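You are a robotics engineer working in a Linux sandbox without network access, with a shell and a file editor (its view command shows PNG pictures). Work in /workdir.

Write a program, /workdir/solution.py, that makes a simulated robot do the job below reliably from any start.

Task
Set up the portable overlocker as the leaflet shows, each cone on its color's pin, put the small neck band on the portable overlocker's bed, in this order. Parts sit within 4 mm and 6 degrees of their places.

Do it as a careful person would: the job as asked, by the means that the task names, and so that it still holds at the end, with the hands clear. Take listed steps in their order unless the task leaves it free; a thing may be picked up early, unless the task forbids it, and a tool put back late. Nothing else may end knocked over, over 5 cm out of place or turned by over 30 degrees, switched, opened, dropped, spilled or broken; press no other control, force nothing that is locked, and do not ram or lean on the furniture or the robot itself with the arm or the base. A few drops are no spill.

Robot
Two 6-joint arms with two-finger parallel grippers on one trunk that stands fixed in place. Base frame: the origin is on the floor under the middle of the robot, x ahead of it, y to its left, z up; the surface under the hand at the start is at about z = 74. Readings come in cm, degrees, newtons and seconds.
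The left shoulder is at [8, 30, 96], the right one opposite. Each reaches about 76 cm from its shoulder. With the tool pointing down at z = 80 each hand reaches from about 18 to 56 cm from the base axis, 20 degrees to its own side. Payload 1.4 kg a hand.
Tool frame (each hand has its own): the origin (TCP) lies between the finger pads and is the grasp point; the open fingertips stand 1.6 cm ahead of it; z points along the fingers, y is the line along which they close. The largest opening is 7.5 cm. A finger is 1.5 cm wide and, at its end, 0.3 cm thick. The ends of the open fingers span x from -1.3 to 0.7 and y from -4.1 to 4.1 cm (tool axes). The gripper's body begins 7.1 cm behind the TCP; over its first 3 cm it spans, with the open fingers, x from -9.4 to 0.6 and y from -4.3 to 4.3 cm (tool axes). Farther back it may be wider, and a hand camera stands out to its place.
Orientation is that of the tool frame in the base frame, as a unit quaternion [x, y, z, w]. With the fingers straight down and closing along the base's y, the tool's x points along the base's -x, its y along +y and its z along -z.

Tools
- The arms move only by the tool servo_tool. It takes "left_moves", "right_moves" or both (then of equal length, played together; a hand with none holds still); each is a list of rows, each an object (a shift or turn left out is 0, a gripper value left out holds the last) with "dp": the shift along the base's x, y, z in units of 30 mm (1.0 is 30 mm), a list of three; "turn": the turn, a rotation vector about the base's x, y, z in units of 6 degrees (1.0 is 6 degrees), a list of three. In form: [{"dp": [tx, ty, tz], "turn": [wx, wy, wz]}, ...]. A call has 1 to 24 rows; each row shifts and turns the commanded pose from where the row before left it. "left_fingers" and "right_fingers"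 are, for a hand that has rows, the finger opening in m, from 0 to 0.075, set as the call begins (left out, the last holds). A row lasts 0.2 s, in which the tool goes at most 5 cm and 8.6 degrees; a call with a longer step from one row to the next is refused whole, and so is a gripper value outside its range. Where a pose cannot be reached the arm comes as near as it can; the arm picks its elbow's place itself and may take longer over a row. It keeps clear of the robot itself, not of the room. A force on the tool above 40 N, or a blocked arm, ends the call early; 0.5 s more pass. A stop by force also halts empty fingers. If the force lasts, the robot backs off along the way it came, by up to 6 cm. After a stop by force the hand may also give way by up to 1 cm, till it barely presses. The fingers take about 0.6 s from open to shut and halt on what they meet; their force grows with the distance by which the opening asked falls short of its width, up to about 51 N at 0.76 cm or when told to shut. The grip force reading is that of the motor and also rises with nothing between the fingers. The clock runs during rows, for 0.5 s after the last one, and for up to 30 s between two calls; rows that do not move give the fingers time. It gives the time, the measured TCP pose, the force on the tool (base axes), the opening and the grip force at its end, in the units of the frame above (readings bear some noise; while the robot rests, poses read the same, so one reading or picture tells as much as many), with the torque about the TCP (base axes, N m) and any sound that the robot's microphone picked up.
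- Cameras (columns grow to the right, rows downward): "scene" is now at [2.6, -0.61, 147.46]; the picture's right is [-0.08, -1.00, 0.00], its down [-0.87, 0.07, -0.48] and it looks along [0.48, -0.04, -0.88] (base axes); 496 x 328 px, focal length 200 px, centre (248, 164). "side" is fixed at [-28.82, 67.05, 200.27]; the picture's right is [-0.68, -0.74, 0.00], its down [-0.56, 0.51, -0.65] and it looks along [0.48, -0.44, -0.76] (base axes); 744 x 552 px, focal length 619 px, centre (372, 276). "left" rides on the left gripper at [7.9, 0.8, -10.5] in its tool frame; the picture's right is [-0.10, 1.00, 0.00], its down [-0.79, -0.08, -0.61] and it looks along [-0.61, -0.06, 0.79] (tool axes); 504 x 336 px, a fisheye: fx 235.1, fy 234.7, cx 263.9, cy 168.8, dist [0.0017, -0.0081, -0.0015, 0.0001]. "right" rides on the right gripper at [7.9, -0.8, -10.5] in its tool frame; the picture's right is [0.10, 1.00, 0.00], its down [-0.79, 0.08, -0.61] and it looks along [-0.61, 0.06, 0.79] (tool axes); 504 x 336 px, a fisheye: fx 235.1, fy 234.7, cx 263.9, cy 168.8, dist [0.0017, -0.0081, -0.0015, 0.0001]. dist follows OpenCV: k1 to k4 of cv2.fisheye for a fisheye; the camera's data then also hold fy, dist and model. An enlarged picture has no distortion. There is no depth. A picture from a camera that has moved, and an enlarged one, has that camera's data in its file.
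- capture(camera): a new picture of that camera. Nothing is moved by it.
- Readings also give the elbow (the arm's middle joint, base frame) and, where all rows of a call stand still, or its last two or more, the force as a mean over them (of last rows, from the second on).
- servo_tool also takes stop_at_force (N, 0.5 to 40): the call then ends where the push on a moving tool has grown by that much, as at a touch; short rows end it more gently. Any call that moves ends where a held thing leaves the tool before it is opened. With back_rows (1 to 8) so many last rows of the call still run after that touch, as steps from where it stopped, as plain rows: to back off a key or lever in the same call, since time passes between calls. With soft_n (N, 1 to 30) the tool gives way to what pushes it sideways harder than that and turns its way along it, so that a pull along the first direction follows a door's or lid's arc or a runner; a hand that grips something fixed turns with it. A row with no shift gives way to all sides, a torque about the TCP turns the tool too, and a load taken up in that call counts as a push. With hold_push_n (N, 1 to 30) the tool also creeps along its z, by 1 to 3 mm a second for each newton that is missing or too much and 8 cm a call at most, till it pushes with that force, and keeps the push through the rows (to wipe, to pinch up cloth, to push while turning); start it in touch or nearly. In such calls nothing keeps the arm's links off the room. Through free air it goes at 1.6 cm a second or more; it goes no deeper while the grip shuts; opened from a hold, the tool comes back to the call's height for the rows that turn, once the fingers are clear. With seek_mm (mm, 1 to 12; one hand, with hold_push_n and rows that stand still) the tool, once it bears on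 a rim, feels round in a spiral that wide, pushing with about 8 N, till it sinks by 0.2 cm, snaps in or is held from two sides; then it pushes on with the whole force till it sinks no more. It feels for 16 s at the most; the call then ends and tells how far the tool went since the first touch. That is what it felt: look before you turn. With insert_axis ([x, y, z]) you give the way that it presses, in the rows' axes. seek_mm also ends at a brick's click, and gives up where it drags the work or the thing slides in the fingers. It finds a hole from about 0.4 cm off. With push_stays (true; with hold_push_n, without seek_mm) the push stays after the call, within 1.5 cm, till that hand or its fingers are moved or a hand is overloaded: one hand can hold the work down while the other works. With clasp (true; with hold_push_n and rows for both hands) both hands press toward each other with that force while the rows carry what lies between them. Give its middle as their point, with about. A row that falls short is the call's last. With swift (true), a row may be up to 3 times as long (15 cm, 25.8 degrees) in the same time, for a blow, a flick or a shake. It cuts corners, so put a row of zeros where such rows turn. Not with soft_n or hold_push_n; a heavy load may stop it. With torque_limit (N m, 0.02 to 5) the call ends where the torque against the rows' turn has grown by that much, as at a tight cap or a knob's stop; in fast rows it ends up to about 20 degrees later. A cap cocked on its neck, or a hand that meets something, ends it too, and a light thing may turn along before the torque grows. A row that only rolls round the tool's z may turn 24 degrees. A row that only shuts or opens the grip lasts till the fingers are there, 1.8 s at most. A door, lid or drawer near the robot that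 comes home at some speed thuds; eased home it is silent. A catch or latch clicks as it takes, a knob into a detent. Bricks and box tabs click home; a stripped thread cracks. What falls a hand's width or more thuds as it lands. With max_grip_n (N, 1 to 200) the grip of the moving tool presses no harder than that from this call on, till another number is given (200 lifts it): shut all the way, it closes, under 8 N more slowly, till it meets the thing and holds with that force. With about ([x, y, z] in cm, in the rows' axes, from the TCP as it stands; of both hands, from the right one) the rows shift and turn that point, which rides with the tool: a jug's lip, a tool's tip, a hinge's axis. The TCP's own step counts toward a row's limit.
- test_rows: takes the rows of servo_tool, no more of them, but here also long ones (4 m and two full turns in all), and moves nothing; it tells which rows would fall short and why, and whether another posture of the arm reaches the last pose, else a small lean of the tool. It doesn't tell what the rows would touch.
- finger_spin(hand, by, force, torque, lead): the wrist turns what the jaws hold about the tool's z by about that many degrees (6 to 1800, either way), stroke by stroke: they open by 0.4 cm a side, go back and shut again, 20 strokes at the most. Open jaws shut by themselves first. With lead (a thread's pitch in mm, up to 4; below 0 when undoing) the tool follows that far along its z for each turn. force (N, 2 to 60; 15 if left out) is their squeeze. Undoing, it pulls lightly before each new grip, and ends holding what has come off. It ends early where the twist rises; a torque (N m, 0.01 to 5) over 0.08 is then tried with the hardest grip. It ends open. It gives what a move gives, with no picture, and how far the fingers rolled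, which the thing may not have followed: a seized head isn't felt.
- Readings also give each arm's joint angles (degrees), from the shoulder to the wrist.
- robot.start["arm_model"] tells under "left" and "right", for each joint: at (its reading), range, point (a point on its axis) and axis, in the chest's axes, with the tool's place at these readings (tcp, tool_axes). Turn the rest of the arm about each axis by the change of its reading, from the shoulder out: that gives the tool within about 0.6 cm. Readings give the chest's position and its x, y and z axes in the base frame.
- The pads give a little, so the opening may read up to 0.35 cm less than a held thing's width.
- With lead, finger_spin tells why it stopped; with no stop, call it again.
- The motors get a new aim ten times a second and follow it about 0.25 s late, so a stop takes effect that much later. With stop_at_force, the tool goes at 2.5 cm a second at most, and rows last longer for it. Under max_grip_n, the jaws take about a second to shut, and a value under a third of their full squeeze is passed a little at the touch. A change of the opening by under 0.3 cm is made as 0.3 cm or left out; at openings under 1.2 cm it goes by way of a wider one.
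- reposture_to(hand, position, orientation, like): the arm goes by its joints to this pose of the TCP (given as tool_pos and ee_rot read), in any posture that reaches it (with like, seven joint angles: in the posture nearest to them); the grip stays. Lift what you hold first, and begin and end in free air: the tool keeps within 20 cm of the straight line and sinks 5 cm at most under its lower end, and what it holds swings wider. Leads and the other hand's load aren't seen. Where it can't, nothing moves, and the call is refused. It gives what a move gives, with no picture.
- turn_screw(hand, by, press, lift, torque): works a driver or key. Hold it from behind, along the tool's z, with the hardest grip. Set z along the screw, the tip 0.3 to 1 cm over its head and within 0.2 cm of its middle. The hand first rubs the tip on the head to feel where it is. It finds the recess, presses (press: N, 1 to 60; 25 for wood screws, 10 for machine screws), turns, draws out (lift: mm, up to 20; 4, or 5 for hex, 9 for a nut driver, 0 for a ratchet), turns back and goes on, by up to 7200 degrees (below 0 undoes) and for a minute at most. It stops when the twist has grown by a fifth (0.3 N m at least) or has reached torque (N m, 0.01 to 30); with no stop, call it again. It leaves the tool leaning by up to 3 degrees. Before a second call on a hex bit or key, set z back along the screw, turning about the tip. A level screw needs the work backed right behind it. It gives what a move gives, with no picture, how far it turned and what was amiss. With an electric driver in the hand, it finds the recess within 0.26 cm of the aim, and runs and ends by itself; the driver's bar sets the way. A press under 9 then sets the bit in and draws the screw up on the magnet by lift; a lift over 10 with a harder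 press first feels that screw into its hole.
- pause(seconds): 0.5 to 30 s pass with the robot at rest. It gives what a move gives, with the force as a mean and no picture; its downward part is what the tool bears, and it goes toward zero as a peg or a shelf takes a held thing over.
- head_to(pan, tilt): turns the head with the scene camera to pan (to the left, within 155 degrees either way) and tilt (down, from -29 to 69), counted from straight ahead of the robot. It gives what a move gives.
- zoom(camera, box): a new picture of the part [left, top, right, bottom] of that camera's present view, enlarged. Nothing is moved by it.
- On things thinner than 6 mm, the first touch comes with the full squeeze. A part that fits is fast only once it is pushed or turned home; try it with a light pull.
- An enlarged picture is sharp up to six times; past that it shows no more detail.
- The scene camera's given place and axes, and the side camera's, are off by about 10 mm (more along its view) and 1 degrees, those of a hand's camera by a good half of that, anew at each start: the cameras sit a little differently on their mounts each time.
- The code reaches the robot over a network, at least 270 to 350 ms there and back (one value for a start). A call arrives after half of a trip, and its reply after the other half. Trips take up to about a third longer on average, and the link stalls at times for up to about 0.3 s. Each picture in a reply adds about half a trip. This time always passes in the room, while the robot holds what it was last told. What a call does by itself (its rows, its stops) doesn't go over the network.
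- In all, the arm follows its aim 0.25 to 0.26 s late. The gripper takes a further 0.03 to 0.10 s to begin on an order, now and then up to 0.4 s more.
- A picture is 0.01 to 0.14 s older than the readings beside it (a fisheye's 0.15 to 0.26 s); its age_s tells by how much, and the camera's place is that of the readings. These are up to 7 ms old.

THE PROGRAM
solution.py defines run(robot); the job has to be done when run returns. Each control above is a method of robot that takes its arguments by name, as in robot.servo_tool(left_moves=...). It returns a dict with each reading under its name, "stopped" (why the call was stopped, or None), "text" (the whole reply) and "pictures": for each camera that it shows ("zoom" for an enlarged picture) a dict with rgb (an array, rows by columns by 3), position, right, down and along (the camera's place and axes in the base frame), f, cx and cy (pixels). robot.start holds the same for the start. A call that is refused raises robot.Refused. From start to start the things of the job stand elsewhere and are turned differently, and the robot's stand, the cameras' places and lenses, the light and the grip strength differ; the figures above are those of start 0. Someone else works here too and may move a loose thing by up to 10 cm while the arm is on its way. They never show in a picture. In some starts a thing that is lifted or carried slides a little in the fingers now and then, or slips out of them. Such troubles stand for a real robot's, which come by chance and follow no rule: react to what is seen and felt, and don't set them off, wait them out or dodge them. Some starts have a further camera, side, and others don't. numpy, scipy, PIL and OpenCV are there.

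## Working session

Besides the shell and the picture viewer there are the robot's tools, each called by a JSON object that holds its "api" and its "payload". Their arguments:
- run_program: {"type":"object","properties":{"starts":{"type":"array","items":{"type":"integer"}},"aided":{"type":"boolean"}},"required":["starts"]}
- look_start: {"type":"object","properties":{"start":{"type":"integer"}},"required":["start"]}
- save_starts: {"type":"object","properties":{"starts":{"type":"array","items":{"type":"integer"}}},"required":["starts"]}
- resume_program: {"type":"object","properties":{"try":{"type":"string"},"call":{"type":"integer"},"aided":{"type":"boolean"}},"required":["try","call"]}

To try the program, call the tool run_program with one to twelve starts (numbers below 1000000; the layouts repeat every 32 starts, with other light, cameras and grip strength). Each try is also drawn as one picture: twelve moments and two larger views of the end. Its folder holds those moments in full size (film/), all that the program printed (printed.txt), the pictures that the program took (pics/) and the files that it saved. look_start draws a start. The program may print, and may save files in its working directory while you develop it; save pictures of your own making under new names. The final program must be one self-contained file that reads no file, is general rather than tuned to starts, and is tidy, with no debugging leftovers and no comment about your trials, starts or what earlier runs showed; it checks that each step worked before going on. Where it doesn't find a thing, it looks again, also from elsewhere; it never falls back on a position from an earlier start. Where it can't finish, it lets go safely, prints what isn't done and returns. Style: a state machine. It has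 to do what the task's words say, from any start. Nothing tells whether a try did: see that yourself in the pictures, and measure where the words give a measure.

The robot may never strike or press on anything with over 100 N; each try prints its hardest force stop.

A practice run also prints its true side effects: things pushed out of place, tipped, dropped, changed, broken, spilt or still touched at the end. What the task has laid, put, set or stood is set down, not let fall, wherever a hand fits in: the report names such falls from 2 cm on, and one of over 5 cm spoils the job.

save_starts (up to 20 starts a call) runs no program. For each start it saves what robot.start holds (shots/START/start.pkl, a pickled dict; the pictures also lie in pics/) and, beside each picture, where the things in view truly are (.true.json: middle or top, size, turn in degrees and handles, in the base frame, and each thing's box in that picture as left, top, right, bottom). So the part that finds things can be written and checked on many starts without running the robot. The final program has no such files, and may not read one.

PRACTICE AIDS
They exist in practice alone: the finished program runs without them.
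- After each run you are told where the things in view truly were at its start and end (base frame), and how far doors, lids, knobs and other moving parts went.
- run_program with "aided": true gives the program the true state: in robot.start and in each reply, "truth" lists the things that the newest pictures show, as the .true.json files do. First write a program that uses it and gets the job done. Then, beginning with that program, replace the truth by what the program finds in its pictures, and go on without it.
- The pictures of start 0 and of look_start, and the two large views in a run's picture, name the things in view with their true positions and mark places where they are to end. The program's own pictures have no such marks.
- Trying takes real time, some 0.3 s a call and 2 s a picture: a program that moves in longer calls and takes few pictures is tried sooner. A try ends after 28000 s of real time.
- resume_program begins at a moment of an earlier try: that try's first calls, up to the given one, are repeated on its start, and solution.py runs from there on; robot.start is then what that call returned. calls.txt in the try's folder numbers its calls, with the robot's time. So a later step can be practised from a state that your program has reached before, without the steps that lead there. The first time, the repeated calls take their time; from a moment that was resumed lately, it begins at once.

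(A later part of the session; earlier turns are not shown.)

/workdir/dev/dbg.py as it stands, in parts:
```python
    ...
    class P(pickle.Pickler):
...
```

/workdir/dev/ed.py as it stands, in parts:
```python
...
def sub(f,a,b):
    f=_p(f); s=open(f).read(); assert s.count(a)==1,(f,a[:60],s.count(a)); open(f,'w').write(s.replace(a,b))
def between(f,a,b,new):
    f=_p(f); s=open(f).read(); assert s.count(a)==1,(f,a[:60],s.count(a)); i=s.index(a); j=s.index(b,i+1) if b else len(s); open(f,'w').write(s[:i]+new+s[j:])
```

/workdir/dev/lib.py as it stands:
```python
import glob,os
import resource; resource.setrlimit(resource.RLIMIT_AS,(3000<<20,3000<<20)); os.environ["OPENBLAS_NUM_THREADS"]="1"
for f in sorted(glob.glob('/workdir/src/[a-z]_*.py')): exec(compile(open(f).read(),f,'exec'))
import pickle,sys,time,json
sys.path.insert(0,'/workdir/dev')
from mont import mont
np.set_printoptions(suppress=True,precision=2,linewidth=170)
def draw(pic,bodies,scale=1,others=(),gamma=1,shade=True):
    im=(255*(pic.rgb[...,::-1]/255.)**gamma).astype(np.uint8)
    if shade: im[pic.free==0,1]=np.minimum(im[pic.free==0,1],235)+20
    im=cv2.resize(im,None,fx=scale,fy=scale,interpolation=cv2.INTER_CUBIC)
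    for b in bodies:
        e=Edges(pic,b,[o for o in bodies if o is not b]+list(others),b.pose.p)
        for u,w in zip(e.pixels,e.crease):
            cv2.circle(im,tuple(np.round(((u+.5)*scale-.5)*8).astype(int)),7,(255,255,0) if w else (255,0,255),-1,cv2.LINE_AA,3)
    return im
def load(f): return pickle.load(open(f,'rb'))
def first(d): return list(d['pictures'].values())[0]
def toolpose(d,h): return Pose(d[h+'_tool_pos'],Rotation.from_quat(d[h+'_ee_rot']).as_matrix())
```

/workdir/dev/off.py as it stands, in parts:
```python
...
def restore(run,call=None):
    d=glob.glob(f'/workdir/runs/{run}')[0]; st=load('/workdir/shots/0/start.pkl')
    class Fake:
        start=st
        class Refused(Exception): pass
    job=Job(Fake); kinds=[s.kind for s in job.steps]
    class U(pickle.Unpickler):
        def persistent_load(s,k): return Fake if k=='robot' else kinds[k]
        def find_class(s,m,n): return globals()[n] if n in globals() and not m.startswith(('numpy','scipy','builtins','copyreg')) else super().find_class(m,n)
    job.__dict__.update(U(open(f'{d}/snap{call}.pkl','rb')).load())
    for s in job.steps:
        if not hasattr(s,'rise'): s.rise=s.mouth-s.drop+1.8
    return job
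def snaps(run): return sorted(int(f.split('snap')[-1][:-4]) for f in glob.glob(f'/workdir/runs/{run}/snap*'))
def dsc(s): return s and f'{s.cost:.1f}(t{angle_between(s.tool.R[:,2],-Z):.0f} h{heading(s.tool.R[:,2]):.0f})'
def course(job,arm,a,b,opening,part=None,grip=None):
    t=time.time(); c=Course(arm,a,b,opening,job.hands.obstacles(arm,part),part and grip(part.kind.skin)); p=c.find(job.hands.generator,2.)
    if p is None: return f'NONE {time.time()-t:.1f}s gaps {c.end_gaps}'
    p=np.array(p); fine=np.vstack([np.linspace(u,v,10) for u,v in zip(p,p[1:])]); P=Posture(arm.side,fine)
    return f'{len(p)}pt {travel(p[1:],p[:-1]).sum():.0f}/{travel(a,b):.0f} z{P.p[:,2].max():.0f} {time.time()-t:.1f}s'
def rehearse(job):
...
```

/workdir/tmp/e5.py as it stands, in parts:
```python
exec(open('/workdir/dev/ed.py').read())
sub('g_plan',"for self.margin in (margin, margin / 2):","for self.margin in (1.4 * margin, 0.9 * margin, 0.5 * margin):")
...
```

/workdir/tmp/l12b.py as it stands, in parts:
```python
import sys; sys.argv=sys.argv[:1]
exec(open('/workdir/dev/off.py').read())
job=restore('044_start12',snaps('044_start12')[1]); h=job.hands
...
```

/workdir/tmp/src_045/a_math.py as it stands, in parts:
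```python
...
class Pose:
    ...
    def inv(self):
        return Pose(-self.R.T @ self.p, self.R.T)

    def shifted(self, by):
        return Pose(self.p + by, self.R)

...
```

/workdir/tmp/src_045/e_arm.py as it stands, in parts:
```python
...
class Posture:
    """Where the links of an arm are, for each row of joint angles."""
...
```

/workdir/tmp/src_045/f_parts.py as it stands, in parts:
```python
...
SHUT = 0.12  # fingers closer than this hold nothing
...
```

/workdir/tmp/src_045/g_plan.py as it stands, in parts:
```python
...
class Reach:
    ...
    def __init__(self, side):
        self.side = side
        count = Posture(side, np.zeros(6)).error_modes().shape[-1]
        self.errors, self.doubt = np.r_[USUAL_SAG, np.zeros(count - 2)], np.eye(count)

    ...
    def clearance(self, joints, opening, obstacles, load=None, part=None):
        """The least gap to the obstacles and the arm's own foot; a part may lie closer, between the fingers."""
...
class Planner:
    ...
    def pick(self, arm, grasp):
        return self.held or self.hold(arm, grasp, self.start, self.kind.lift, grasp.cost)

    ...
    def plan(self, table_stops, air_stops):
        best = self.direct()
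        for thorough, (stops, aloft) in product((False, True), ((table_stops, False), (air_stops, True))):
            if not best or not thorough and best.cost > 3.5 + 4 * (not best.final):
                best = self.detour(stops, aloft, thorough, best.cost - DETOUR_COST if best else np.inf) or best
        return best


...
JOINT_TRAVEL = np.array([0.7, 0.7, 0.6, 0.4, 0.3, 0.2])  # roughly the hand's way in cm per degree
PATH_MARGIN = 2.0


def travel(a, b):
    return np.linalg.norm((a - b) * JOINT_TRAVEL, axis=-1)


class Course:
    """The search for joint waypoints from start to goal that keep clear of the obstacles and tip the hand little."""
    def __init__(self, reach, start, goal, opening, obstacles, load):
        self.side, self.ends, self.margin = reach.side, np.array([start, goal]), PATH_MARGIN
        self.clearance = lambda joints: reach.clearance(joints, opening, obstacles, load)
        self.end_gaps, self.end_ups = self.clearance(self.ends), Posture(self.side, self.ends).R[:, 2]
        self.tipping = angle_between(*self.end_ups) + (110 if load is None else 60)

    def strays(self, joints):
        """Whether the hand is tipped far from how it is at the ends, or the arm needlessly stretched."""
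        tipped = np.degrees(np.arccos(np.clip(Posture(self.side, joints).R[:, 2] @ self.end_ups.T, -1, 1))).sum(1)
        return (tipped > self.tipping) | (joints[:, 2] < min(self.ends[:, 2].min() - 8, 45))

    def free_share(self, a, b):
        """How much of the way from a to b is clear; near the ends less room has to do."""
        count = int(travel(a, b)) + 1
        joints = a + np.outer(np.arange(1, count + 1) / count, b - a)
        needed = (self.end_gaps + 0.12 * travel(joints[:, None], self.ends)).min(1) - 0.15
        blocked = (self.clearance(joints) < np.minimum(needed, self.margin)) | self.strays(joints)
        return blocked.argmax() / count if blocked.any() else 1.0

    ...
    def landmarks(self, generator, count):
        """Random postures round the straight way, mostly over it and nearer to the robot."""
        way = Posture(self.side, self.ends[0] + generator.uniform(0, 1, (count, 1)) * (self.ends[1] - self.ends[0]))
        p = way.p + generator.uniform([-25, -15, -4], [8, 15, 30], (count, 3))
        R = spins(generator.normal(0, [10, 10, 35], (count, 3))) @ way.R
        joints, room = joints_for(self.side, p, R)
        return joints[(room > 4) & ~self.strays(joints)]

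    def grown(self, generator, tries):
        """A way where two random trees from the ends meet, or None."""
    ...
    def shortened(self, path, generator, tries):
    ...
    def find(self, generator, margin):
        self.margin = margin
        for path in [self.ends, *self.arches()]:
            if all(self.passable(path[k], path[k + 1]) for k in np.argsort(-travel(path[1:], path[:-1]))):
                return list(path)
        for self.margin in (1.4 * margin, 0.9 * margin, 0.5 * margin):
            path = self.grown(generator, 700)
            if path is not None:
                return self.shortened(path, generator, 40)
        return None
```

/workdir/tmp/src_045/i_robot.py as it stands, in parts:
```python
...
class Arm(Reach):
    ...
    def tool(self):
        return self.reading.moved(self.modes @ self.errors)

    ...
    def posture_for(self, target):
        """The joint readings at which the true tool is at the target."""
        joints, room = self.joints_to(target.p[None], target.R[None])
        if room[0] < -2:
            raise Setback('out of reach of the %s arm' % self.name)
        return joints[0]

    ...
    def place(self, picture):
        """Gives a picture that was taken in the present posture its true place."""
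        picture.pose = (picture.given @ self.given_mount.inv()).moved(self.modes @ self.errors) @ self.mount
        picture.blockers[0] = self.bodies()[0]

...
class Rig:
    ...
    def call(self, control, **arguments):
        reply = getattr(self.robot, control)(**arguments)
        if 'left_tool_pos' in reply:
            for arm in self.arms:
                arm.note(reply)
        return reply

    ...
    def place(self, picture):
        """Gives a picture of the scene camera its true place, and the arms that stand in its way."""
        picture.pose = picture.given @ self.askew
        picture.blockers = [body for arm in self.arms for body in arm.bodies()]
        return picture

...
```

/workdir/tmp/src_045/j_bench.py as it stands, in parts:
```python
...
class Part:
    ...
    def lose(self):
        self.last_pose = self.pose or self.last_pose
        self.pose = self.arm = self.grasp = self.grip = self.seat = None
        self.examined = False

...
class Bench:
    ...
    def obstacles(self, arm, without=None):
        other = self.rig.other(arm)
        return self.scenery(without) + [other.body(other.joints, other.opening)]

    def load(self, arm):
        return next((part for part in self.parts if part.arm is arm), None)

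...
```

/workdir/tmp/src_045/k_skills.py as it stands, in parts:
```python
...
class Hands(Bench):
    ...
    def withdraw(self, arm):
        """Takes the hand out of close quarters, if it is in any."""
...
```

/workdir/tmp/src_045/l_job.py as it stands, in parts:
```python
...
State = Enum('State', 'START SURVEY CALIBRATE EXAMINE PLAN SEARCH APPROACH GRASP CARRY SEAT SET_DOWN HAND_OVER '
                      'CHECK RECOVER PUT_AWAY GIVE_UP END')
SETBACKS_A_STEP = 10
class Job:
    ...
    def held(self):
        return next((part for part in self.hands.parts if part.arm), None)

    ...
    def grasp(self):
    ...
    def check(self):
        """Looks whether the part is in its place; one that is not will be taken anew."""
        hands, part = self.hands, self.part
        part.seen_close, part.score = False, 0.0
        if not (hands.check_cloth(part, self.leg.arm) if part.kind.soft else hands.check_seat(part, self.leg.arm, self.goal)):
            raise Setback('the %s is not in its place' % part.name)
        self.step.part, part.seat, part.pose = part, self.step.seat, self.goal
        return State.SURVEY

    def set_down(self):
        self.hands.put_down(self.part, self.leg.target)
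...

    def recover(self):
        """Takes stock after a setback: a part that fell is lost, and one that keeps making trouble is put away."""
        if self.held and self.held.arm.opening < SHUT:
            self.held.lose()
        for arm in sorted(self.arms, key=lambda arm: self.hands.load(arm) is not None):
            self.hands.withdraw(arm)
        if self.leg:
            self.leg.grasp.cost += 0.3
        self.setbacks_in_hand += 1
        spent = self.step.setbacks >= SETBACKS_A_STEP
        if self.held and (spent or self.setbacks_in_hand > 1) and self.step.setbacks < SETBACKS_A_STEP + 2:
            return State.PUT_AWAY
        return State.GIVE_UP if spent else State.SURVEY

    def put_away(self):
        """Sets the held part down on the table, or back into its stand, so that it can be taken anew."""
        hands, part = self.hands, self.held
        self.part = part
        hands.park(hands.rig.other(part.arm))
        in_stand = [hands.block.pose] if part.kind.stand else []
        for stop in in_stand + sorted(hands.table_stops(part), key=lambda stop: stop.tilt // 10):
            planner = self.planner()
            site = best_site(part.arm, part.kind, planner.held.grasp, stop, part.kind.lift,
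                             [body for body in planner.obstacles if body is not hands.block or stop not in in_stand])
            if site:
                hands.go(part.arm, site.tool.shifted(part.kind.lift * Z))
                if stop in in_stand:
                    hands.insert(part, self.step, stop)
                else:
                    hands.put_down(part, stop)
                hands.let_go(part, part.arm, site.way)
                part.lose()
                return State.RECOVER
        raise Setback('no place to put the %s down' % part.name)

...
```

```bash
cd /workdir; sed -n 62,100p src/h_survey.py; cat src/c_vision.py
```

```text
        pivot = guess(np.mean(body.bounds(), 0))
        edges = Edges(picture, body.at(guess), others, pivot)
        if len(edges) > 10:
            width = np.clip(0.2 * span * np.median(np.linalg.norm(edges.motion_across[:, :2], axis=1)), 2, 7)
            scores = edges.contrast(twists, width) / (edges.weights[~edges.crease].sum() + 8)
            results.append((scores.max(), guess.moved(twists[scores.argmax()], pivot)))
    return sorted(results, key=lambda result: -result[0])


def find_machine(picture, machine):
    """The machine's fit, searched round the teal patches."""
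    head = np.array([0.2, -19.5, 24])
    spots = picture.on_level(peaks(picture.colour('teal'), 60, 3), TABLE_TOP + head[2])
    guesses = [upright(spot, yaw) @ Pose(-head) for spot in spots for yaw in range(0, 360, 12)]
    fits = []
    for _, pose in likely_poses(picture, machine, guesses, 4.0, 4, [])[:4]:
        fits.append(fit_pose(machine.at(pose), [picture], spread(1.5, (1.2, 1.2, 3)), pivot=pose(MACHINE_MIDDLE)))
    return max(fits, key=lambda fit: fit.quality, default=None)


def likeness(picture, kind, fit, others):
    """How well a fitted part agrees with the picture: by its edges, by its colour within, and by how whole it shows."""
    spots = picture.project(fit.pose(kind.skin))
    whole = ((spots > 0) & (spots < picture.free.shape[::-1])).all(1).mean()
    inside = picture.silhouette(Body([Hull(kind.showy.pieces[0])], fit.pose))
    pixels = np.argwhere(inside)[:, ::-1][::7]
    if len(pixels) < 5:
        return 0.0
    points = picture.pose.p + picture.rays(pixels) * norm(fit.pose(kind.mark) - picture.pose.p)
    seen = ~np.any([body.hides(points, picture.pose.p) for body in [*others, *picture.blockers]], axis=0)
    fill = picture.colour(kind.colour)[pixels[seen, 1], pixels[seen, 0]].sum() / (seen.sum() + 0.1 * len(seen))
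    return fit.quality * float(ramp(fill, 0.15, 0.6) * ramp(whole, 0, 0.6))


def sight(picture, kind, pose, others):
    """The likeness and pose of a part that is expected to rest near this pose."""
    tilt = 5 if kind.round or pose.tilt > 45 else 1
    doubt = kind.unspun(spread((0.5, 0.5, 0.4), (tilt, tilt, 4)), pose)
    fit = fit_pose(kind.body.at(pose), [picture], doubt, others, pose(kind.middle))


# --------------------------------------------------------------------------- pictures

CONE_COLOURS = ('blue', 'green', 'red', 'yellow')
COLOUR_NAMES = CONE_COLOURS + ('teal', 'white', 'grey', 'pale', 'dark', 'metal', 'lit')
HUES = {  # hue, its half range and the least saturation
    'blue': (218, 18, 0.36), 'green': (137, 20, 0.28), 'red': (356, 12, 0.36), 'yellow': (50, 11, 0.52),
    'teal': (178, 19, 0.22), 'wood': (37, 18, 0.15)}


def ramp(value, zero, one):
    return np.clip((value - zero) / (one - zero), 0, 1)


CLIPPED = 248


def white_in(rgb):
    """The colour of well-lit white in a picture that shows some."""
    pixels = np.asarray(rgb)[::2, ::2].reshape(-1, 3) + 1.0
    least = pixels.min(1)
    low, high = np.percentile(least, [95, 99])
    white = np.median(pixels[(least >= low) & (least <= high)], 0)
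    for _ in range(3):
        shade = pixels / white
        plain = pixels[(np.ptp(shade, axis=1) < 0.13 * shade.max(1)) & (shade.min(1) > 0.6) & (pixels.max(1) < CLIPPED)]
        if len(plain) > 100:
            cast = np.median(plain / plain.mean(1, keepdims=True), 0)
            white = cast * white.min() / cast.min()
    return white


def round_kernel(radius):
    return cv2.getStructuringElement(cv2.MORPH_ELLIPSE, (2 * radius + 1,) * 2)


class Picture:
    """A camera picture with its place in the room and its white-balanced colour classes."""

    def __init__(self, data, white=None):
        self.rgb = np.asarray(data['rgb'])
        self.f = np.array([data['f'], data.get('fy', data['f'])], float)
        self.c = np.array([data['cx'], data['cy']], float) - 0.5
        self.dist = data.get('dist')
        u, _, v = np.linalg.svd(np.array([data['right'], data['down'], data['along']], float).T)
        self.given = self.pose = Pose(data['position'], u @ v)
        self.image = cv2.GaussianBlur(self.rgb.astype(np.float32), (0, 0), 0.6)
        self.free = np.ones(self.rgb.shape[:2], np.uint8)
        self.free[:2], self.free[-2:], self.free[:, :2], self.free[:, -2:] = 0, 0, 0, 0
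        if self.dist is not None:
            rows, columns = np.indices(self.free.shape)
            self.free[np.hypot(columns - self.c[0], rows - self.c[1]) > 1.06 * self.f[0]] = 0
        self.white = np.asarray(white_in(self.rgb) if white is None else white, np.float32)
        self.hue, self.saturation, self.value = cv2.split(cv2.cvtColor((self.image + 2) / self.white, cv2.COLOR_RGB2HSV))
        self.blockers, self.classes = [], {}

    def colour(self, name, blur=0.0):
        """How much each pixel looks like the colour, from 0 to 1."""
        if (name, blur) not in self.classes:
            if blur:
                share = cv2.GaussianBlur(self.colour(name), (0, 0), blur)
            elif name in HUES:
                hue, spread, least = HUES[name]
                share = (ramp(np.abs(wrap(self.hue - hue)), spread + 4, spread - 4)
                         * ramp(self.saturation, least - 0.07, least + 0.07) * ramp(self.value, 0.1, 0.2))
            elif name == 'white':
                share = ramp(self.saturation, 0.32, 0.2) * ramp(self.value, 0.34, 0.58) * (1 - self.colour('wood'))
            elif name == 'grey':
                cold = ramp(np.abs(wrap(self.hue - 215)), 70, 40)
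                bright = ramp(self.value - 0.2 * cold * ramp(self.saturation, 0.02, 0.08), 0.75, 0.9)
                share = (ramp(self.saturation - 0.1 * cold, 0.28, 0.16) * ramp(self.value, 0.08, 0.22)
                         * (1 - 0.6 * bright) * (1 - self.colour('wood')))
            elif name == 'pale':
                share = np.maximum(self.colour('white'), 0.35 * self.colour('grey'))
            elif name == 'dark':
                share = ramp(self.value, 0.5, 0.28) * ramp(self.saturation * self.value, 0.2, 0.1)
            elif name == 'lit':
                share = ramp(self.value / cv2.GaussianBlur(self.value, (0, 0), 3), 0.98, 1.07)
            else:
                share = np.full_like(self.hue, 0.5)
            self.classes[name, blur] = share.astype(np.float32)
        return self.classes[name, blur]

    def bend(self, angle):
        k, square = self.dist, angle * angle
        return 1 + square * (k[0] + square * (k[1] + square * (k[2] + square * k[3])))

    def project(self, points):
        local = self.pose.local(points)
        if self.dist is None:
            return local[..., :2] / np.maximum(local[..., 2:], 0.05) * self.f + self.c
        radius = np.maximum(np.hypot(local[..., 0], local[..., 1]), 1e-9)
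        angle = np.minimum(np.arctan2(radius, local[..., 2]), 1.6)
        return local[..., :2] * (angle * self.bend(angle) / radius)[..., None] * self.f + self.c

    def rays(self, pixels):
        flat = (np.asarray(pixels, float) - self.c) / self.f
        if self.dist is None:
            return unit(np.concatenate([flat, np.ones_like(flat[..., :1])], -1)) @ self.pose.R.T
        angle = radius = np.maximum(np.linalg.norm(flat, axis=-1, keepdims=True), 1e-9)
        for _ in range(4):
            angle = radius / self.bend(angle)
        return np.concatenate([flat / radius * np.sin(angle), np.cos(angle)], -1) @ self.pose.R.T

    def on_level(self, pixels, z):
        """Where the pixels' rays meet the level plane at height z."""
        rays = self.rays(pixels)
        return self.pose.p + rays * ((z - self.pose.p[2]) / np.minimum(rays[..., 2:], -1e-3))

    @staticmethod
    def sample(image, pixels):
        pixels = np.clip(pixels, -9, 9999).astype(np.float32)
        flat = pixels.reshape(-1, 1, 2) if pixels.ndim != 3 else pixels
        return cv2.remap(image, flat, None, cv2.INTER_LINEAR).reshape(pixels.shape[:-1] + image.shape[2:])

    def shows(self, pixels):
        return self.sample(self.free, pixels) > 0 if len(pixels) else np.zeros(0, bool)

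    def silhouette(self, body, margin=0):
        """A mask of the pixels that the body covers."""
        mask = np.zeros_like(self.free)
        for piece in (piece for shape in body.solids for piece in shape.pieces):
            points = body.pose(piece)
            points = points[self.pose.local(points)[:, 2] > 0.5]
            if len(points) > 2:
                hull = cv2.convexHull((8 * np.clip(self.project(points), -4000, 4000)).round().astype(np.int32))
                cv2.fillConvexPoly(mask, hull, 1, shift=3)
        return cv2.dilate(mask, round_kernel(margin)) > 0


# --------------------------------------------------------------------------- fitting models to pictures

class Edges:
    """The outline samples of a body that a picture should show."""

    def __init__(self, picture, body, others, pivot):
        eye = picture.pose.p
        rows, colours = body.outline(eye)
        keep = np.flatnonzero(rows[:, 9])
        pixels = picture.project(rows[keep, :3])
        lengths = np.linalg.norm(picture.project(rows[keep, :3] + rows[keep, 3:6]) - pixels, axis=1) * picture.shows(pixels)
        keep = keep[np.diff(np.cumsum(np.r_[0.5, np.minimum(lengths / SAMPLE_SPACING, 1)]).astype(int)) > 0]
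        for blocker in [body, *others, *picture.blockers]:
            if len(keep):
                keep = keep[~blocker.hides(rows[keep, :3] + 0.04 * rows[keep, 6:9], eye)]
        self.picture, self.index, self.colours = picture, keep, colours[keep]
        self.points, self.weights, self.crease = rows[keep, :3], np.abs(rows[keep, 9]), rows[keep, 9] < 0
        self.pixels, self.threads = picture.project(self.points), self.colours < len(CONE_COLOURS)
        slopes = np.stack([picture.project(self.points + 0.01 * a) - self.pixels for a in np.eye(3)], -1) / 0.01
        along = unit(np.einsum('nij,nj->ni', slopes, rows[keep, 3:6]))
        across = along[:, ::-1] * [1, -1]
        self.normals = across * np.where(np.einsum('ni,nij,nj->n', across, slopes, rows[keep, 6:9]) < 0, -1, 1)[:, None]
        turns = np.radians(np.cross((self.points - pivot)[:, None], slopes))
        self.motion = np.concatenate([slopes, turns], -1)
        self.motion_across = np.einsum('ni,nij->nj', self.normals, self.motion)

    def __len__(self):
        return len(self.index)

    def shares(self, pixels, blur=0.0, chosen=None):
        """How much each sample's pixels look like the colour that should lie within it."""
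        colours = self.colours if chosen is None else self.colours[chosen]
        result = np.zeros(pixels.shape[:2], np.float32)
        for k in np.unique(colours):
            result[colours == k] = Picture.sample(self.picture.colour(COLOUR_NAMES[k], blur), pixels[colours == k])
        return result

    def contrast(self, twists, width):
        """For each twist of the body: how well its colour lies within the outline and not outside."""
        chosen = np.flatnonzero(~self.crease)
        chosen = chosen[::len(chosen) // 350 + 1]
        if not len(chosen):
            return np.zeros(len(twists))
        pixels = self.pixels[chosen, None] + (self.motion[chosen] @ twists.T).transpose(0, 2, 1)
        step, blur = width * self.normals[chosen, None], round(0.6 * width)
        difference = self.shares(pixels - step, blur, chosen) - self.shares(pixels + step, blur, chosen)
        return self.weights[chosen] @ (difference * self.picture.shows(pixels)) * len(self) / len(chosen)

    def profiles(self, reach):
        """Offsets across the outline within reach pixels; for each sample the slope there, and how clear an edge lies there."""
        offsets = np.arange(-reach - 2.5, reach + 2.6, 0.5)
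        pixels = self.pixels[:, None] + offsets[None, :, None] * self.normals[:, None]
        along = (self.normals[:, ::-1] * [1, -1])[:, None]
        profile = sum(Picture.sample(self.picture.image, pixels + k * along) for k in (-0.8, 0, 0.8)) / 3
        light = 0.3 * self.picture.white.mean() + 0.7 * profile.mean(2).max(1, keepdims=True)
        slope = np.linalg.norm(profile[:, 6:-4] - profile[:, 4:-6], axis=2) / light
        share = self.shares(pixels)
        within = np.maximum(share, self.shares(pixels - SHEEN * self.normals[:, None]) * self.threads[:, None])[:, 1:-9]
        fitting = (0.12 + 0.88 * within) * (1 - 0.7 * share[:, 9:-1] * within)
        fitting[self.crease] = 0.6
        peaks = (slope > np.roll(slope, 1, axis=1)) & (slope >= np.roll(slope, -1, axis=1))
        clear = peaks * ramp(slope, 0.015, 0.13) * fitting
        clear[:, [0, -1]] = 0
        return offsets[5:-5], slope, clear

    def measure(self, reach):
        """Each sample's offset to the best edge within reach pixels, and how clear that edge is."""
        offsets, slope, clear = self.profiles(reach)
        rows, best = np.arange(len(self)), (clear * np.exp(-0.7 * (offsets / reach) ** 2)).argmax(1)
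        a, b, c = (slope[rows, best + k - len(offsets) * (k > 0)] for k in (-1, 0, 1))
        return offsets[best] + np.clip(0.25 * (a - c) / np.minimum(a - 2 * b + c, -1e-9), -0.3, 0.3), clear[rows, best]

    def support(self, twists, width):
        """For each twist of the body: how much of its outline meets an edge within width pixels."""
        shifts = self.motion_across @ twists.T
        offsets, _, clear = self.profiles(min(int(np.abs(shifts).max()) + 3, 90))
        near = cv2.dilate(ramp(clear, 0.05, 0.3), np.ones((1, 2 * round(2 * width) + 1)))
        near = cv2.GaussianBlur(near - near.mean(1, keepdims=True), (0, 1), width)
        places = np.clip(np.rint(2 * (shifts - offsets[0])), 0, len(offsets) - 1).astype(int)
        return self.weights @ np.take_along_axis(near, places, 1)


class Fit:
    """A body's fitted pose, the information that the pictures gave on it, and how much outline agreed."""

    def __init__(self, pose, information, agreed, expected, surprise):
        self.pose, self.information, self.agreed = pose, information, agreed
        self.quality = agreed / max(expected, 1.0)
        self.merit = self.quality - 0.004 * surprise


def spread(shift, turn):
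    """Covariance of a twist from its standard deviations (one number or three each)."""
    return np.diag(np.r_[np.broadcast_to(shift, 3), np.broadcast_to(turn, 3)] ** 2)


def turned(covariance, R):
    """A twist covariance that is given in the axes R, in outer axes."""
    both = np.kron(np.eye(2), R)
    return both @ covariance @ both.T


def search_pose(body, pictures, covariance, others, pivot):
    """Annealed random search for the twist under which the body's colours fill its outline."""
    generator, root = np.random.default_rng(0), np.linalg.cholesky(covariance)
    best, pose = np.zeros(6), body.pose
    for scale in (1.4, 0.8, 0.45, 0.25, 0.14, 0.08):
        here = pivot + (root @ best)[:3]
        views = [v for v in (Edges(p, body.at(pose), others, here) for p in pictures) if len(v)]
        if not views:
            break
        steps = np.vstack([np.zeros(6), scale * generator.standard_normal((700, 6))])
        blurs = [scale * np.median(np.linalg.norm(v.motion_across @ root, axis=1)) for v in views]
        scores = sum(v.contrast(steps @ root.T, np.clip(0.45 * b, 1.5, 7)) for v, b in zip(views, blurs))
        scores = scores - 0.004 * sum(v.weights.sum() for v in views) * ((best + steps) ** 2).sum(1)
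        best = best + steps[np.argsort(-scores)[:4]].mean(0)
        pose = body.pose.moved(root @ best, pivot)
        if max(blurs) < 1.5:
            break
    return pose


def scanned_poses(body, pictures, covariance, others, pivot):
    """A few poses in which the outline meets many edges."""
    generator, root = np.random.default_rng(0), np.linalg.cholesky(covariance)
    views = [v for v in (Edges(p, body, others, pivot) for p in pictures) if len(v)]
    steps = 1.3 * generator.standard_normal((6000, 6))
    for width, scale in ((3, 0.25), (1.5, 0.1), (1, 0)):
        scores = sum(v.support(steps @ root.T, width) for v in views) - 0.5 * (steps ** 2).sum(1)
        marks = np.vstack([v.motion_across[::7] for v in views]) @ root @ steps.T if views else steps.T
        best = []
        for _ in range(8 if scale else 3):
            best.append(steps[scores.argmax()])
            scores[np.abs(marks - marks[:, scores.argmax(), None]).max(0) < 3 * width + 3] = -np.inf
        steps = np.repeat(best, 500 if scale else 1, 0)
        steps = steps + scale * generator.standard_normal(steps.shape)
    return [body.pose.moved(root @ step, pivot) for step in steps]


def refined(body, pose, pictures, covariance, others, pivot):
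    """The fit to the nearest edges, starting from this pose."""
    anchor, prior = body.pose.local(pivot), np.linalg.inv(covariance)
    for reach in (6, 4, 3, 2):
        here = pose(anchor)
        views = [v for v in (Edges(p, body.at(pose), others, here) for p in pictures) if len(v)]
        if not views:
            return Fit(body.pose, np.zeros((6, 6)), 0.0, 0.0, 0.0)
        motion, weights = np.vstack([v.motion_across for v in views]), np.concatenate([v.weights for v in views])
        reach = min(reach, 2 + round(2 * np.sqrt(np.percentile((motion @ covariance * motion).sum(1), 80))))
        offsets, clear = (np.concatenate(x) for x in zip(*(v.measure(reach) for v in views)))
        away = np.r_[here - pivot, spin_of(pose.R @ body.pose.R.T)]
        step = np.zeros(6)
        for tolerance in np.linspace(0.6, 0.3, 4) * reach:
            trust = weights * clear / (1 + ((offsets - motion @ step) / tolerance) ** 2) ** 2
            information = (motion.T * trust) @ motion / EDGE_NOISE ** 2
            step = np.linalg.solve(information + prior, (motion.T * trust) @ offsets / EDGE_NOISE ** 2 - prior @ away)
        pose = pose.moved(step, here)
    agreed = weights @ ((np.abs(offsets - motion @ step) < 1.3) * ramp(clear, 0.1, 0.3))
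    return Fit(pose, information, agreed, weights.sum(), (away + step) @ prior @ (away + step))


def fit_pose(body, pictures, covariance, others=(), pivot=None, search=True, thorough=False):
    """Fits the body's outline to the pictures; its present pose and the covariance are the prior.

    The search goes by colours. It goes on by edges alone for bare metal, and if thorough wherever the fit is not clear.
    """
    task = pictures, covariance, others, body.pose.p if pivot is None else pivot

    def best_of(poses):
        return max((refined(body, pose, *task) for pose in poses), key=lambda fit: fit.merit)

    fit, bare = best_of([body.pose, search_pose(body, *task)] if search else [body.pose]), body.shapes[0].colour == 'metal'
    if search and bare or thorough and fit.quality < CLEAR_FIT:
        rival = best_of(scanned_poses(body, *task))
        if rival.merit > fit.merit + (0 if bare else 0.05):
            return rival
    return fit


CLEAR_FIT = 0.78  # the share of the outline that leaves no doubt
SAMPLE_SPACING = 3.0  # pixels
SHEEN = 4.0  # pixels; so far from a cone's edge the thread's gloss may hide its colour
EDGE_NOISE = 1.0  # pixels; more than one sample's scatter, since neighbours err together
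```

```bash
cd /workdir; cat > /tmp/e7.py <<'EOF'
exec(open('/workdir/dev/ed.py').read())
between('l_job',"    def recover(self):","    def put_away(self):",'''    def recover(self):
        """Takes stock after a setback: a part that fell is lost, and one that keeps making trouble is put away."""
        if self.held:
            self.hands.rig.call('pause', seconds=1.0)
            if self.held.arm.opening < SHUT:
                self.held.lose()
        for arm in sorted(self.arms, key=lambda arm: self.hands.load(arm) is not None):
            self.hands.withdraw(arm)
        if self.leg:
            self.leg.grasp.cost += 0.3
            self.leg.arm.disfavour += 0.15
        self.setbacks_in_hand += 1
        spent = self.step.setbacks >= SETBACKS_A_STEP
        if self.held and (spent or self.setbacks_in_hand > 1) and self.step.setbacks < SETBACKS_A_STEP + 2:
            return State.PUT_AWAY
        return State.GIVE_UP if spent else State.PLAN if self.held else State.SURVEY

''')
sub('l_job',"""part.pose = part, self.step.seat, self.goal
""","""part.pose = part, self.step.seat, self.goal
        for arm in self.arms:
            arm.disfavour = 0.0
""")
sub('g_plan',"        self.side = side\n        count","        self.side, self.disfavour = side, 0.0  # the extra cost of an arm that has had setbacks with the present part\n        count")
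sub('g_plan',"self.start, self.kind.lift, grasp.cost)","self.start, self.kind.lift, grasp.cost + arm.disfavour)")
sub('dev/off.py',"    return job\n","    for a in job.arms: a.__dict__.setdefault('disfavour',0.)\n    return job\n")
sub('dev/off.py',"z{P.p[:,2].max():.0f} ","x{P.p[:,0].min():.0f} z{P.p[:,2].max():.0f} ")
EOF
python /tmp/e7.py; tail -5 /workdir/dev/ed.py; grep -n "def put_away" -B3 src/l_job.py; (timeout 560 python dev/off.py 046_start100 046_start101 046_start102 > /tmp/a.txt &  timeout 560 python dev/off.py 046_start103 046_start104 046_start108 > /tmp/b.txt; wait); cat /tmp/a.txt /tmp/b.txt | awk -F'|' '{split($1,a," "); print a[1],a[2],a[3],a[4],a[5],$3}' | grep -v -E "holder|cone" | cut -c1-80; cat /tmp/a.txt /tmp/b.txt | grep -E "holder|cone" | awk -F'|' '{split($3,b," "); printf "%s/%s ", b[3],b[4]}'
```

```text
def _p(f): return '/workdir/'+f if '/' in f else f'/workdir/src/{f}.py'
def sub(f,a,b):
    f=_p(f); s=open(f).read(); assert s.count(a)==1,(f,a[:60],s.count(a)); open(f,'w').write(s.replace(a,b))
def between(f,a,b,new):
    f=_p(f); s=open(f).read(); assert s.count(a)==1,(f,a[:60],s.count(a)); i=s.index(a); j=s.index(b,i+1) if b else len(s); open(f,'w').write(s[:i]+new+s[j:])
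222-            return State.PUT_AWAY
223-        return State.GIVE_UP if spent else State.PLAN if self.held else State.SURVEY
224-
225:    def put_away(self):
100 50 tension 2.4 r  11pt 110/50 x23 z100 3.7s
100 95 catcher 2.6 r  4pt 81/47 x32 z87 0.6s
100 547 ad tree 3.0  9pt 82/59 x32 z128 3.1s
100 571 ad tree 0.4 
100 603 ck band 2.7  13pt 205/55 x3 z104 3.0s
101 55 tension 2.4 r  8pt 116/50 x21 z104 1.5s
101 103 catcher 2.5 r  5pt 56/55 x42 z84 0.3s
101 497 ad tree 4.9  9pt 123/67 x32 z117 9.2s
101 550 ck band 2.5  10pt 89/57 x21 z92 1.6s
102 48 tension 2.4 r  11pt 90/38 x25 z99 1.4s
102 96 catcher 2.0 r  9pt 103/30 x29 z97 1.0s
102 125 catcher 0.5 r  11pt 159/50 x24 z94 1.1s
102 490 ad tree 1.9  6pt 139/64 x38 z122 0.2s
102 545 ck band 2.5  6pt 73/40 x23 z94 0.1s
103 54 tension 2.4 r  7pt 100/58 x24 z112 0.8s
103 106 catcher 2.6 r  5pt 53/52 x47 z83 0.5s
103 446 ad tree 2.7  6pt 141/67 x37 z124 0.2s
103 496 ck band 2.3  6pt 75/41 x24 z95 0.1s
104 58 tension 2.4 r  6pt 85/36 x31 z106 0.7s
104 103 catcher 2.1 r  11pt 101/65 x29 z87 0.4s
104 134 catcher 0.6 r  10pt 109/72 x31 z90 0.8s
104 443 ad tree 3.3  6pt 130/57 x43 z122 0.2s
104 497 ck band 2.4  6pt 77/44 x29 z95 0.1s
108 56 tension 2.3 r  2pt 22/22 x48 z87 0.0s
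108 92 catcher 6.9 r  7pt 58/44 x26 z91 0.7s
108 106 catcher 6.7 r  6pt 95/51 x27 z95 0.1s
108 139 catcher 5.1 l  7pt 121/55 x26 z108 13.1s
108 555 ad tree 0.6  6pt 60/34 x34 z105 0.0s
108 606 ck band 2.6  6pt 69/67 x26 z93 0.4s
x30/z97 / x43/z98 x26/z98 x22/z94 x23/z94 x37/z100 x42/z97 x32/z99 x32/z99 x32/z98 x25/z103 x27/z100 x30/z95 x23/z94 x21/z94 x21/z94 x21/z94 x37/z100 x37/z103 x26/z109 x22/z103 x38/z95 x34/z95 x28/z94 x27/z94 x34/z105 / x27/z105 x40/z109 x37/z100 x23/z104 x37/z95 x34/z94 x27/z94 x27/z94 x44/z99 x47/z99 x37/z99 x23/z103 x39/z95 x39/z94 x32/z93 x32/z93 x39/z104 x51/z99 x42/z99 x28/z103 x31/z94 x29/z94 x22/z93 x23/z103 x34/z100 x22/z96 x23/z108 x34/z100 x18/z99 / x15/z100 
```

```bash
cd /workdir; cat > /tmp/e8.py <<'EOF'
exec(open('/workdir/dev/ed.py').read())
sub('g_plan','''        self.end_gaps, self.end_ups = self.clearance(self.ends), Posture(self.side, self.ends).R[:, 2]
''','''        ends = Posture(self.side, self.ends)
        self.end_gaps, self.end_ups = self.clearance(self.ends), ends.R[:, 2]
        self.brink = -np.inf if load is None else min(ends.p[:, 0].min() - 1, OVER_TABLE)
''')
sub('g_plan','''        """Whether the hand is tipped far from how it is at the ends, or the arm needlessly stretched."""
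        tipped = np.degrees(np.arccos(np.clip(Posture(self.side, joints).R[:, 2] @ self.end_ups.T, -1, 1))).sum(1)
        return (tipped > self.tipping) | (joints[:, 2] < min(self.ends[:, 2].min() - 8, 45))
''','''        """Whether the hand is tipped far from how it is at the ends, the arm needlessly stretched, or a load off the table."""
        posture = Posture(self.side, joints)
        tipped = np.degrees(np.arccos(np.clip(posture.R[:, 2] @ self.end_ups.T, -1, 1))).sum(1)
        return (tipped > self.tipping) | (joints[:, 2] < min(self.ends[:, 2].min() - 8, 45)) | (posture.p[:, 0] < self.brink)
''')
sub('g_plan','''        for self.margin in (1.4 * margin, 0.9 * margin, 0.5 * margin):
            path = self.grown(generator, 700)
            if path is not None:
                return self.shortened(path, generator, 40)
''','''        for share, self.brink in ((1.4, self.brink), (0.9, self.brink), (1.2, -np.inf), (0.5, -np.inf)):
            self.margin = share * margin
            path = self.grown(generator, 700)
            if path is not None:
                return self.shortened(path, generator, 120)
''')
sub('g_plan',"PATH_MARGIN = 2.0\n","PATH_MARGIN = 2.0\nOVER_TABLE = 27.0  # from this x on, a load is carried well inside the table's front edge\n")
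EOF
python /tmp/e8.py; (timeout 560 python dev/off.py 046_start100@50,95,547,603 046_start101@55,103,497,550 046_start102@48,96,125 > /tmp/a.txt &  timeout 560 python dev/off.py 046_start103@54 046_start104@58,103,134 046_start108@92,106,139,555,606 > /tmp/b.txt; wait); cat /tmp/a.txt /tmp/b.txt | awk -F'|' '{split($1,a," "); print a[1],a[2],a[3],a[4],a[5],$3}' | cut -c1-80
```

```text
100 50 tension 2.4 r  10pt 86/50 x23 z97 16.3s
100 95 catcher 2.6 r  7pt 49/47 x44 z88 0.8s
100 547 ad tree 3.0  7pt 73/59 x32 z128 2.8s
100 603 ck band 2.7  11pt 94/55 x26 z104 6.2s
101 55 tension 2.4 r  9pt 92/50 x23 z98 17.8s
101 103 catcher 2.5 r  6pt 56/55 x42 z83 0.7s
101 497 ad tree 4.9  12pt 112/67 x28 z115 6.8s
101 550 ck band 2.5  13pt 104/57 x26 z108 1.4s
102 48 tension 2.4 r  7pt 73/38 x28 z94 7.4s
102 96 catcher 2.0 r  12pt 101/30 x29 z105 1.3s
102 125 catcher 0.5 r  10pt 98/50 x30 z99 2.4s
103 54 tension 2.4 r  14pt 118/58 x28 z112 2.8s
104 58 tension 2.4 r  12pt 73/36 x33 z98 1.3s
104 103 catcher 2.1 r  10pt 106/65 x30 z88 1.0s
104 134 catcher 0.6 r  9pt 115/72 x34 z108 1.2s
108 92 catcher 6.9 r  7pt 52/44 x26 z90 4.7s
108 106 catcher 6.7 r  6pt 95/51 x27 z95 0.1s
108 139 catcher 5.1 l  NONE 31.2s gaps [1.71 0.83]
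108 555 ad tree 0.6  6pt 60/34 x34 z105 0.0s
108 606 ck band 2.6  7pt 68/67 x26 z91 0.7s
```

```bash
cd /workdir; cat > tmp/rrt.py <<'EOF'
import sys; A=sys.argv[1:]; sys.argv=sys.argv[:1]
exec(open('/workdir/dev/off.py').read())
run,call=A[0].split('@'); job=restore(run,int(call)); job.plan()
l,part,arm=job.leg,job.part,job.leg.arm
grip=l.pick.tool.inv()@part.pose; rise=job.step.rise if l.final else 0 if l.taker else part.kind.lift
a,b=arm.posture_for(l.pick.tool.shifted(part.kind.lift*Z)),arm.posture_for(l.place.tool.shifted(rise*Z))
print(a.round(),b.round())
c=Course(arm,a,b,l.grasp.width,job.hands.obstacles(arm,part),grip(part.kind.skin)); g=np.random.default_rng(1)
print('brink',c.brink,c.end_gaps)
for m in (2.8,1.8,1.0):
    c.margin=m; L=c.landmarks(g,1200)[:200]
    print(m,len(L),[np.round(np.percentile([c.free_share(e,t)*travel(e,t) for t in L],[50,90,99]),1) for e in c.ends])
    for k in range(3):
        t=time.time(); p=c.grown(g,700); print('  ',p is not None,round(time.time()-t,1))
EOF
python tmp/rrt.py 046_start108@139 & python tmp/rrt.py 046_start100@50 > /tmp/b.txt; wait; cat /tmp/b.txt
```

```text
[-61.  52.  68.  59.  25.  89.] [ -1.  76.  31.  42.  38. -18.]
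brink 25.454948110732825 [1.71 0.83]
2.8 200 [array([ 0. ,  1. , 31.5]), array([0., 0., 1.])]
   True 3.9
   True 5.0
   False 5.8
1.8 200 [array([ 0. ,  1. , 40.2]), array([0., 0., 2.])]
   False 7.9
   False 7.5
   True 6.3
1.0 200 [array([ 2. , 30.6, 56.5]), array([0., 0., 1.])]
   True 2.5
   True 4.0
   True 3.5
[-14.  30.  96.  35.  -3. -11.] [ 28. -10. 138.  43. -17. -60.]
brink 23.788483377320315 [2.24 0.12]
2.8 200 [array([ 3. , 16.7, 37.2]), array([0., 0., 0.])]
   False 5.4
   False 5.6
   False 5.7
1.8 200 [array([ 9.8, 26.9, 42.3]), array([0., 0., 0.])]
   False 5.9
   False 5.9
   False 5.6
1.0 200 [array([12. , 31.3, 46.3]), array([0., 0., 0.])]
   False 5.7
   False 6.2
   False 6.0
```

```bash
cd /workdir && ls && wc -l src/*.py && diff -r src tmp/src_045 | head -200
```

```text
dev
log.txt
pics
runs
shots
solution.py
src
start0
tmp
    99 src/a_math.py
   261 src/b_shapes.py
   314 src/c_vision.py
    80 src/d_models.py
   160 src/e_arm.py
   140 src/f_parts.py
   309 src/g_plan.py
   204 src/h_survey.py
   233 src/i_robot.py
   370 src/j_bench.py
   240 src/k_skills.py
   258 src/l_job.py
  2668 total
diff -r src/g_plan.py tmp/src_045/g_plan.py
12c12
<         self.side, self.disfavour = side, 0.0  # the extra cost of an arm that has had setbacks with the present part
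---
>         self.side = side
149c149
<         return self.held or self.hold(arm, grasp, self.start, self.kind.lift, grasp.cost + arm.disfavour)
---
>         return self.held or self.hold(arm, grasp, self.start, self.kind.lift, grasp.cost)
217d216
< OVER_TABLE = 27.0  # from this x on, a load is carried well inside the table's front edge
230,232c229
<         ends = Posture(self.side, self.ends)
<         self.end_gaps, self.end_ups = self.clearance(self.ends), ends.R[:, 2]
<         self.brink = -np.inf if load is None else min(ends.p[:, 0].min() - 1, OVER_TABLE)
---
>         self.end_gaps, self.end_ups = self.clearance(self.ends), Posture(self.side, self.ends).R[:, 2]
236,239c233,235
<         """Whether the hand is tipped far from how it is at the ends, the arm needlessly stretched, or a load off the table."""
<         posture = Posture(self.side, joints)
<         tipped = np.degrees(np.arccos(np.clip(posture.R[:, 2] @ self.end_ups.T, -1, 1))).sum(1)
<         return (tipped > self.tipping) | (joints[:, 2] < min(self.ends[:, 2].min() - 8, 45)) | (posture.p[:, 0] < self.brink)
---
>         """Whether the hand is tipped far from how it is at the ends, or the arm needlessly stretched."""
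>         tipped = np.degrees(np.arccos(np.clip(Posture(self.side, joints).R[:, 2] @ self.end_ups.T, -1, 1))).sum(1)
>         return (tipped > self.tipping) | (joints[:, 2] < min(self.ends[:, 2].min() - 8, 45))
304,305c300
<         for share, self.brink in ((1.4, self.brink), (0.9, self.brink), (1.2, -np.inf), (0.5, -np.inf)):
<             self.margin = share * margin
---
>         for self.margin in (1.4 * margin, 0.9 * margin, 0.5 * margin):
308c303
<                 return self.shortened(path, generator, 120)
---
>                 return self.shortened(path, generator, 40)
diff -r src/l_job.py tmp/src_045/l_job.py
180,181d179
<         for arm in self.arms:
<             arm.disfavour = 0.0
210,213c208,209
<         if self.held:
<             self.hands.rig.call('pause', seconds=1.0)
<             if self.held.arm.opening < SHUT:
<                 self.held.lose()
---
>         if self.held and self.held.arm.opening < SHUT:
>             self.held.lose()
218d213
<             self.leg.arm.disfavour += 0.15
223c218
<         return State.GIVE_UP if spent else State.PLAN if self.held else State.SURVEY
---
>         return State.GIVE_UP if spent else State.SURVEY
```

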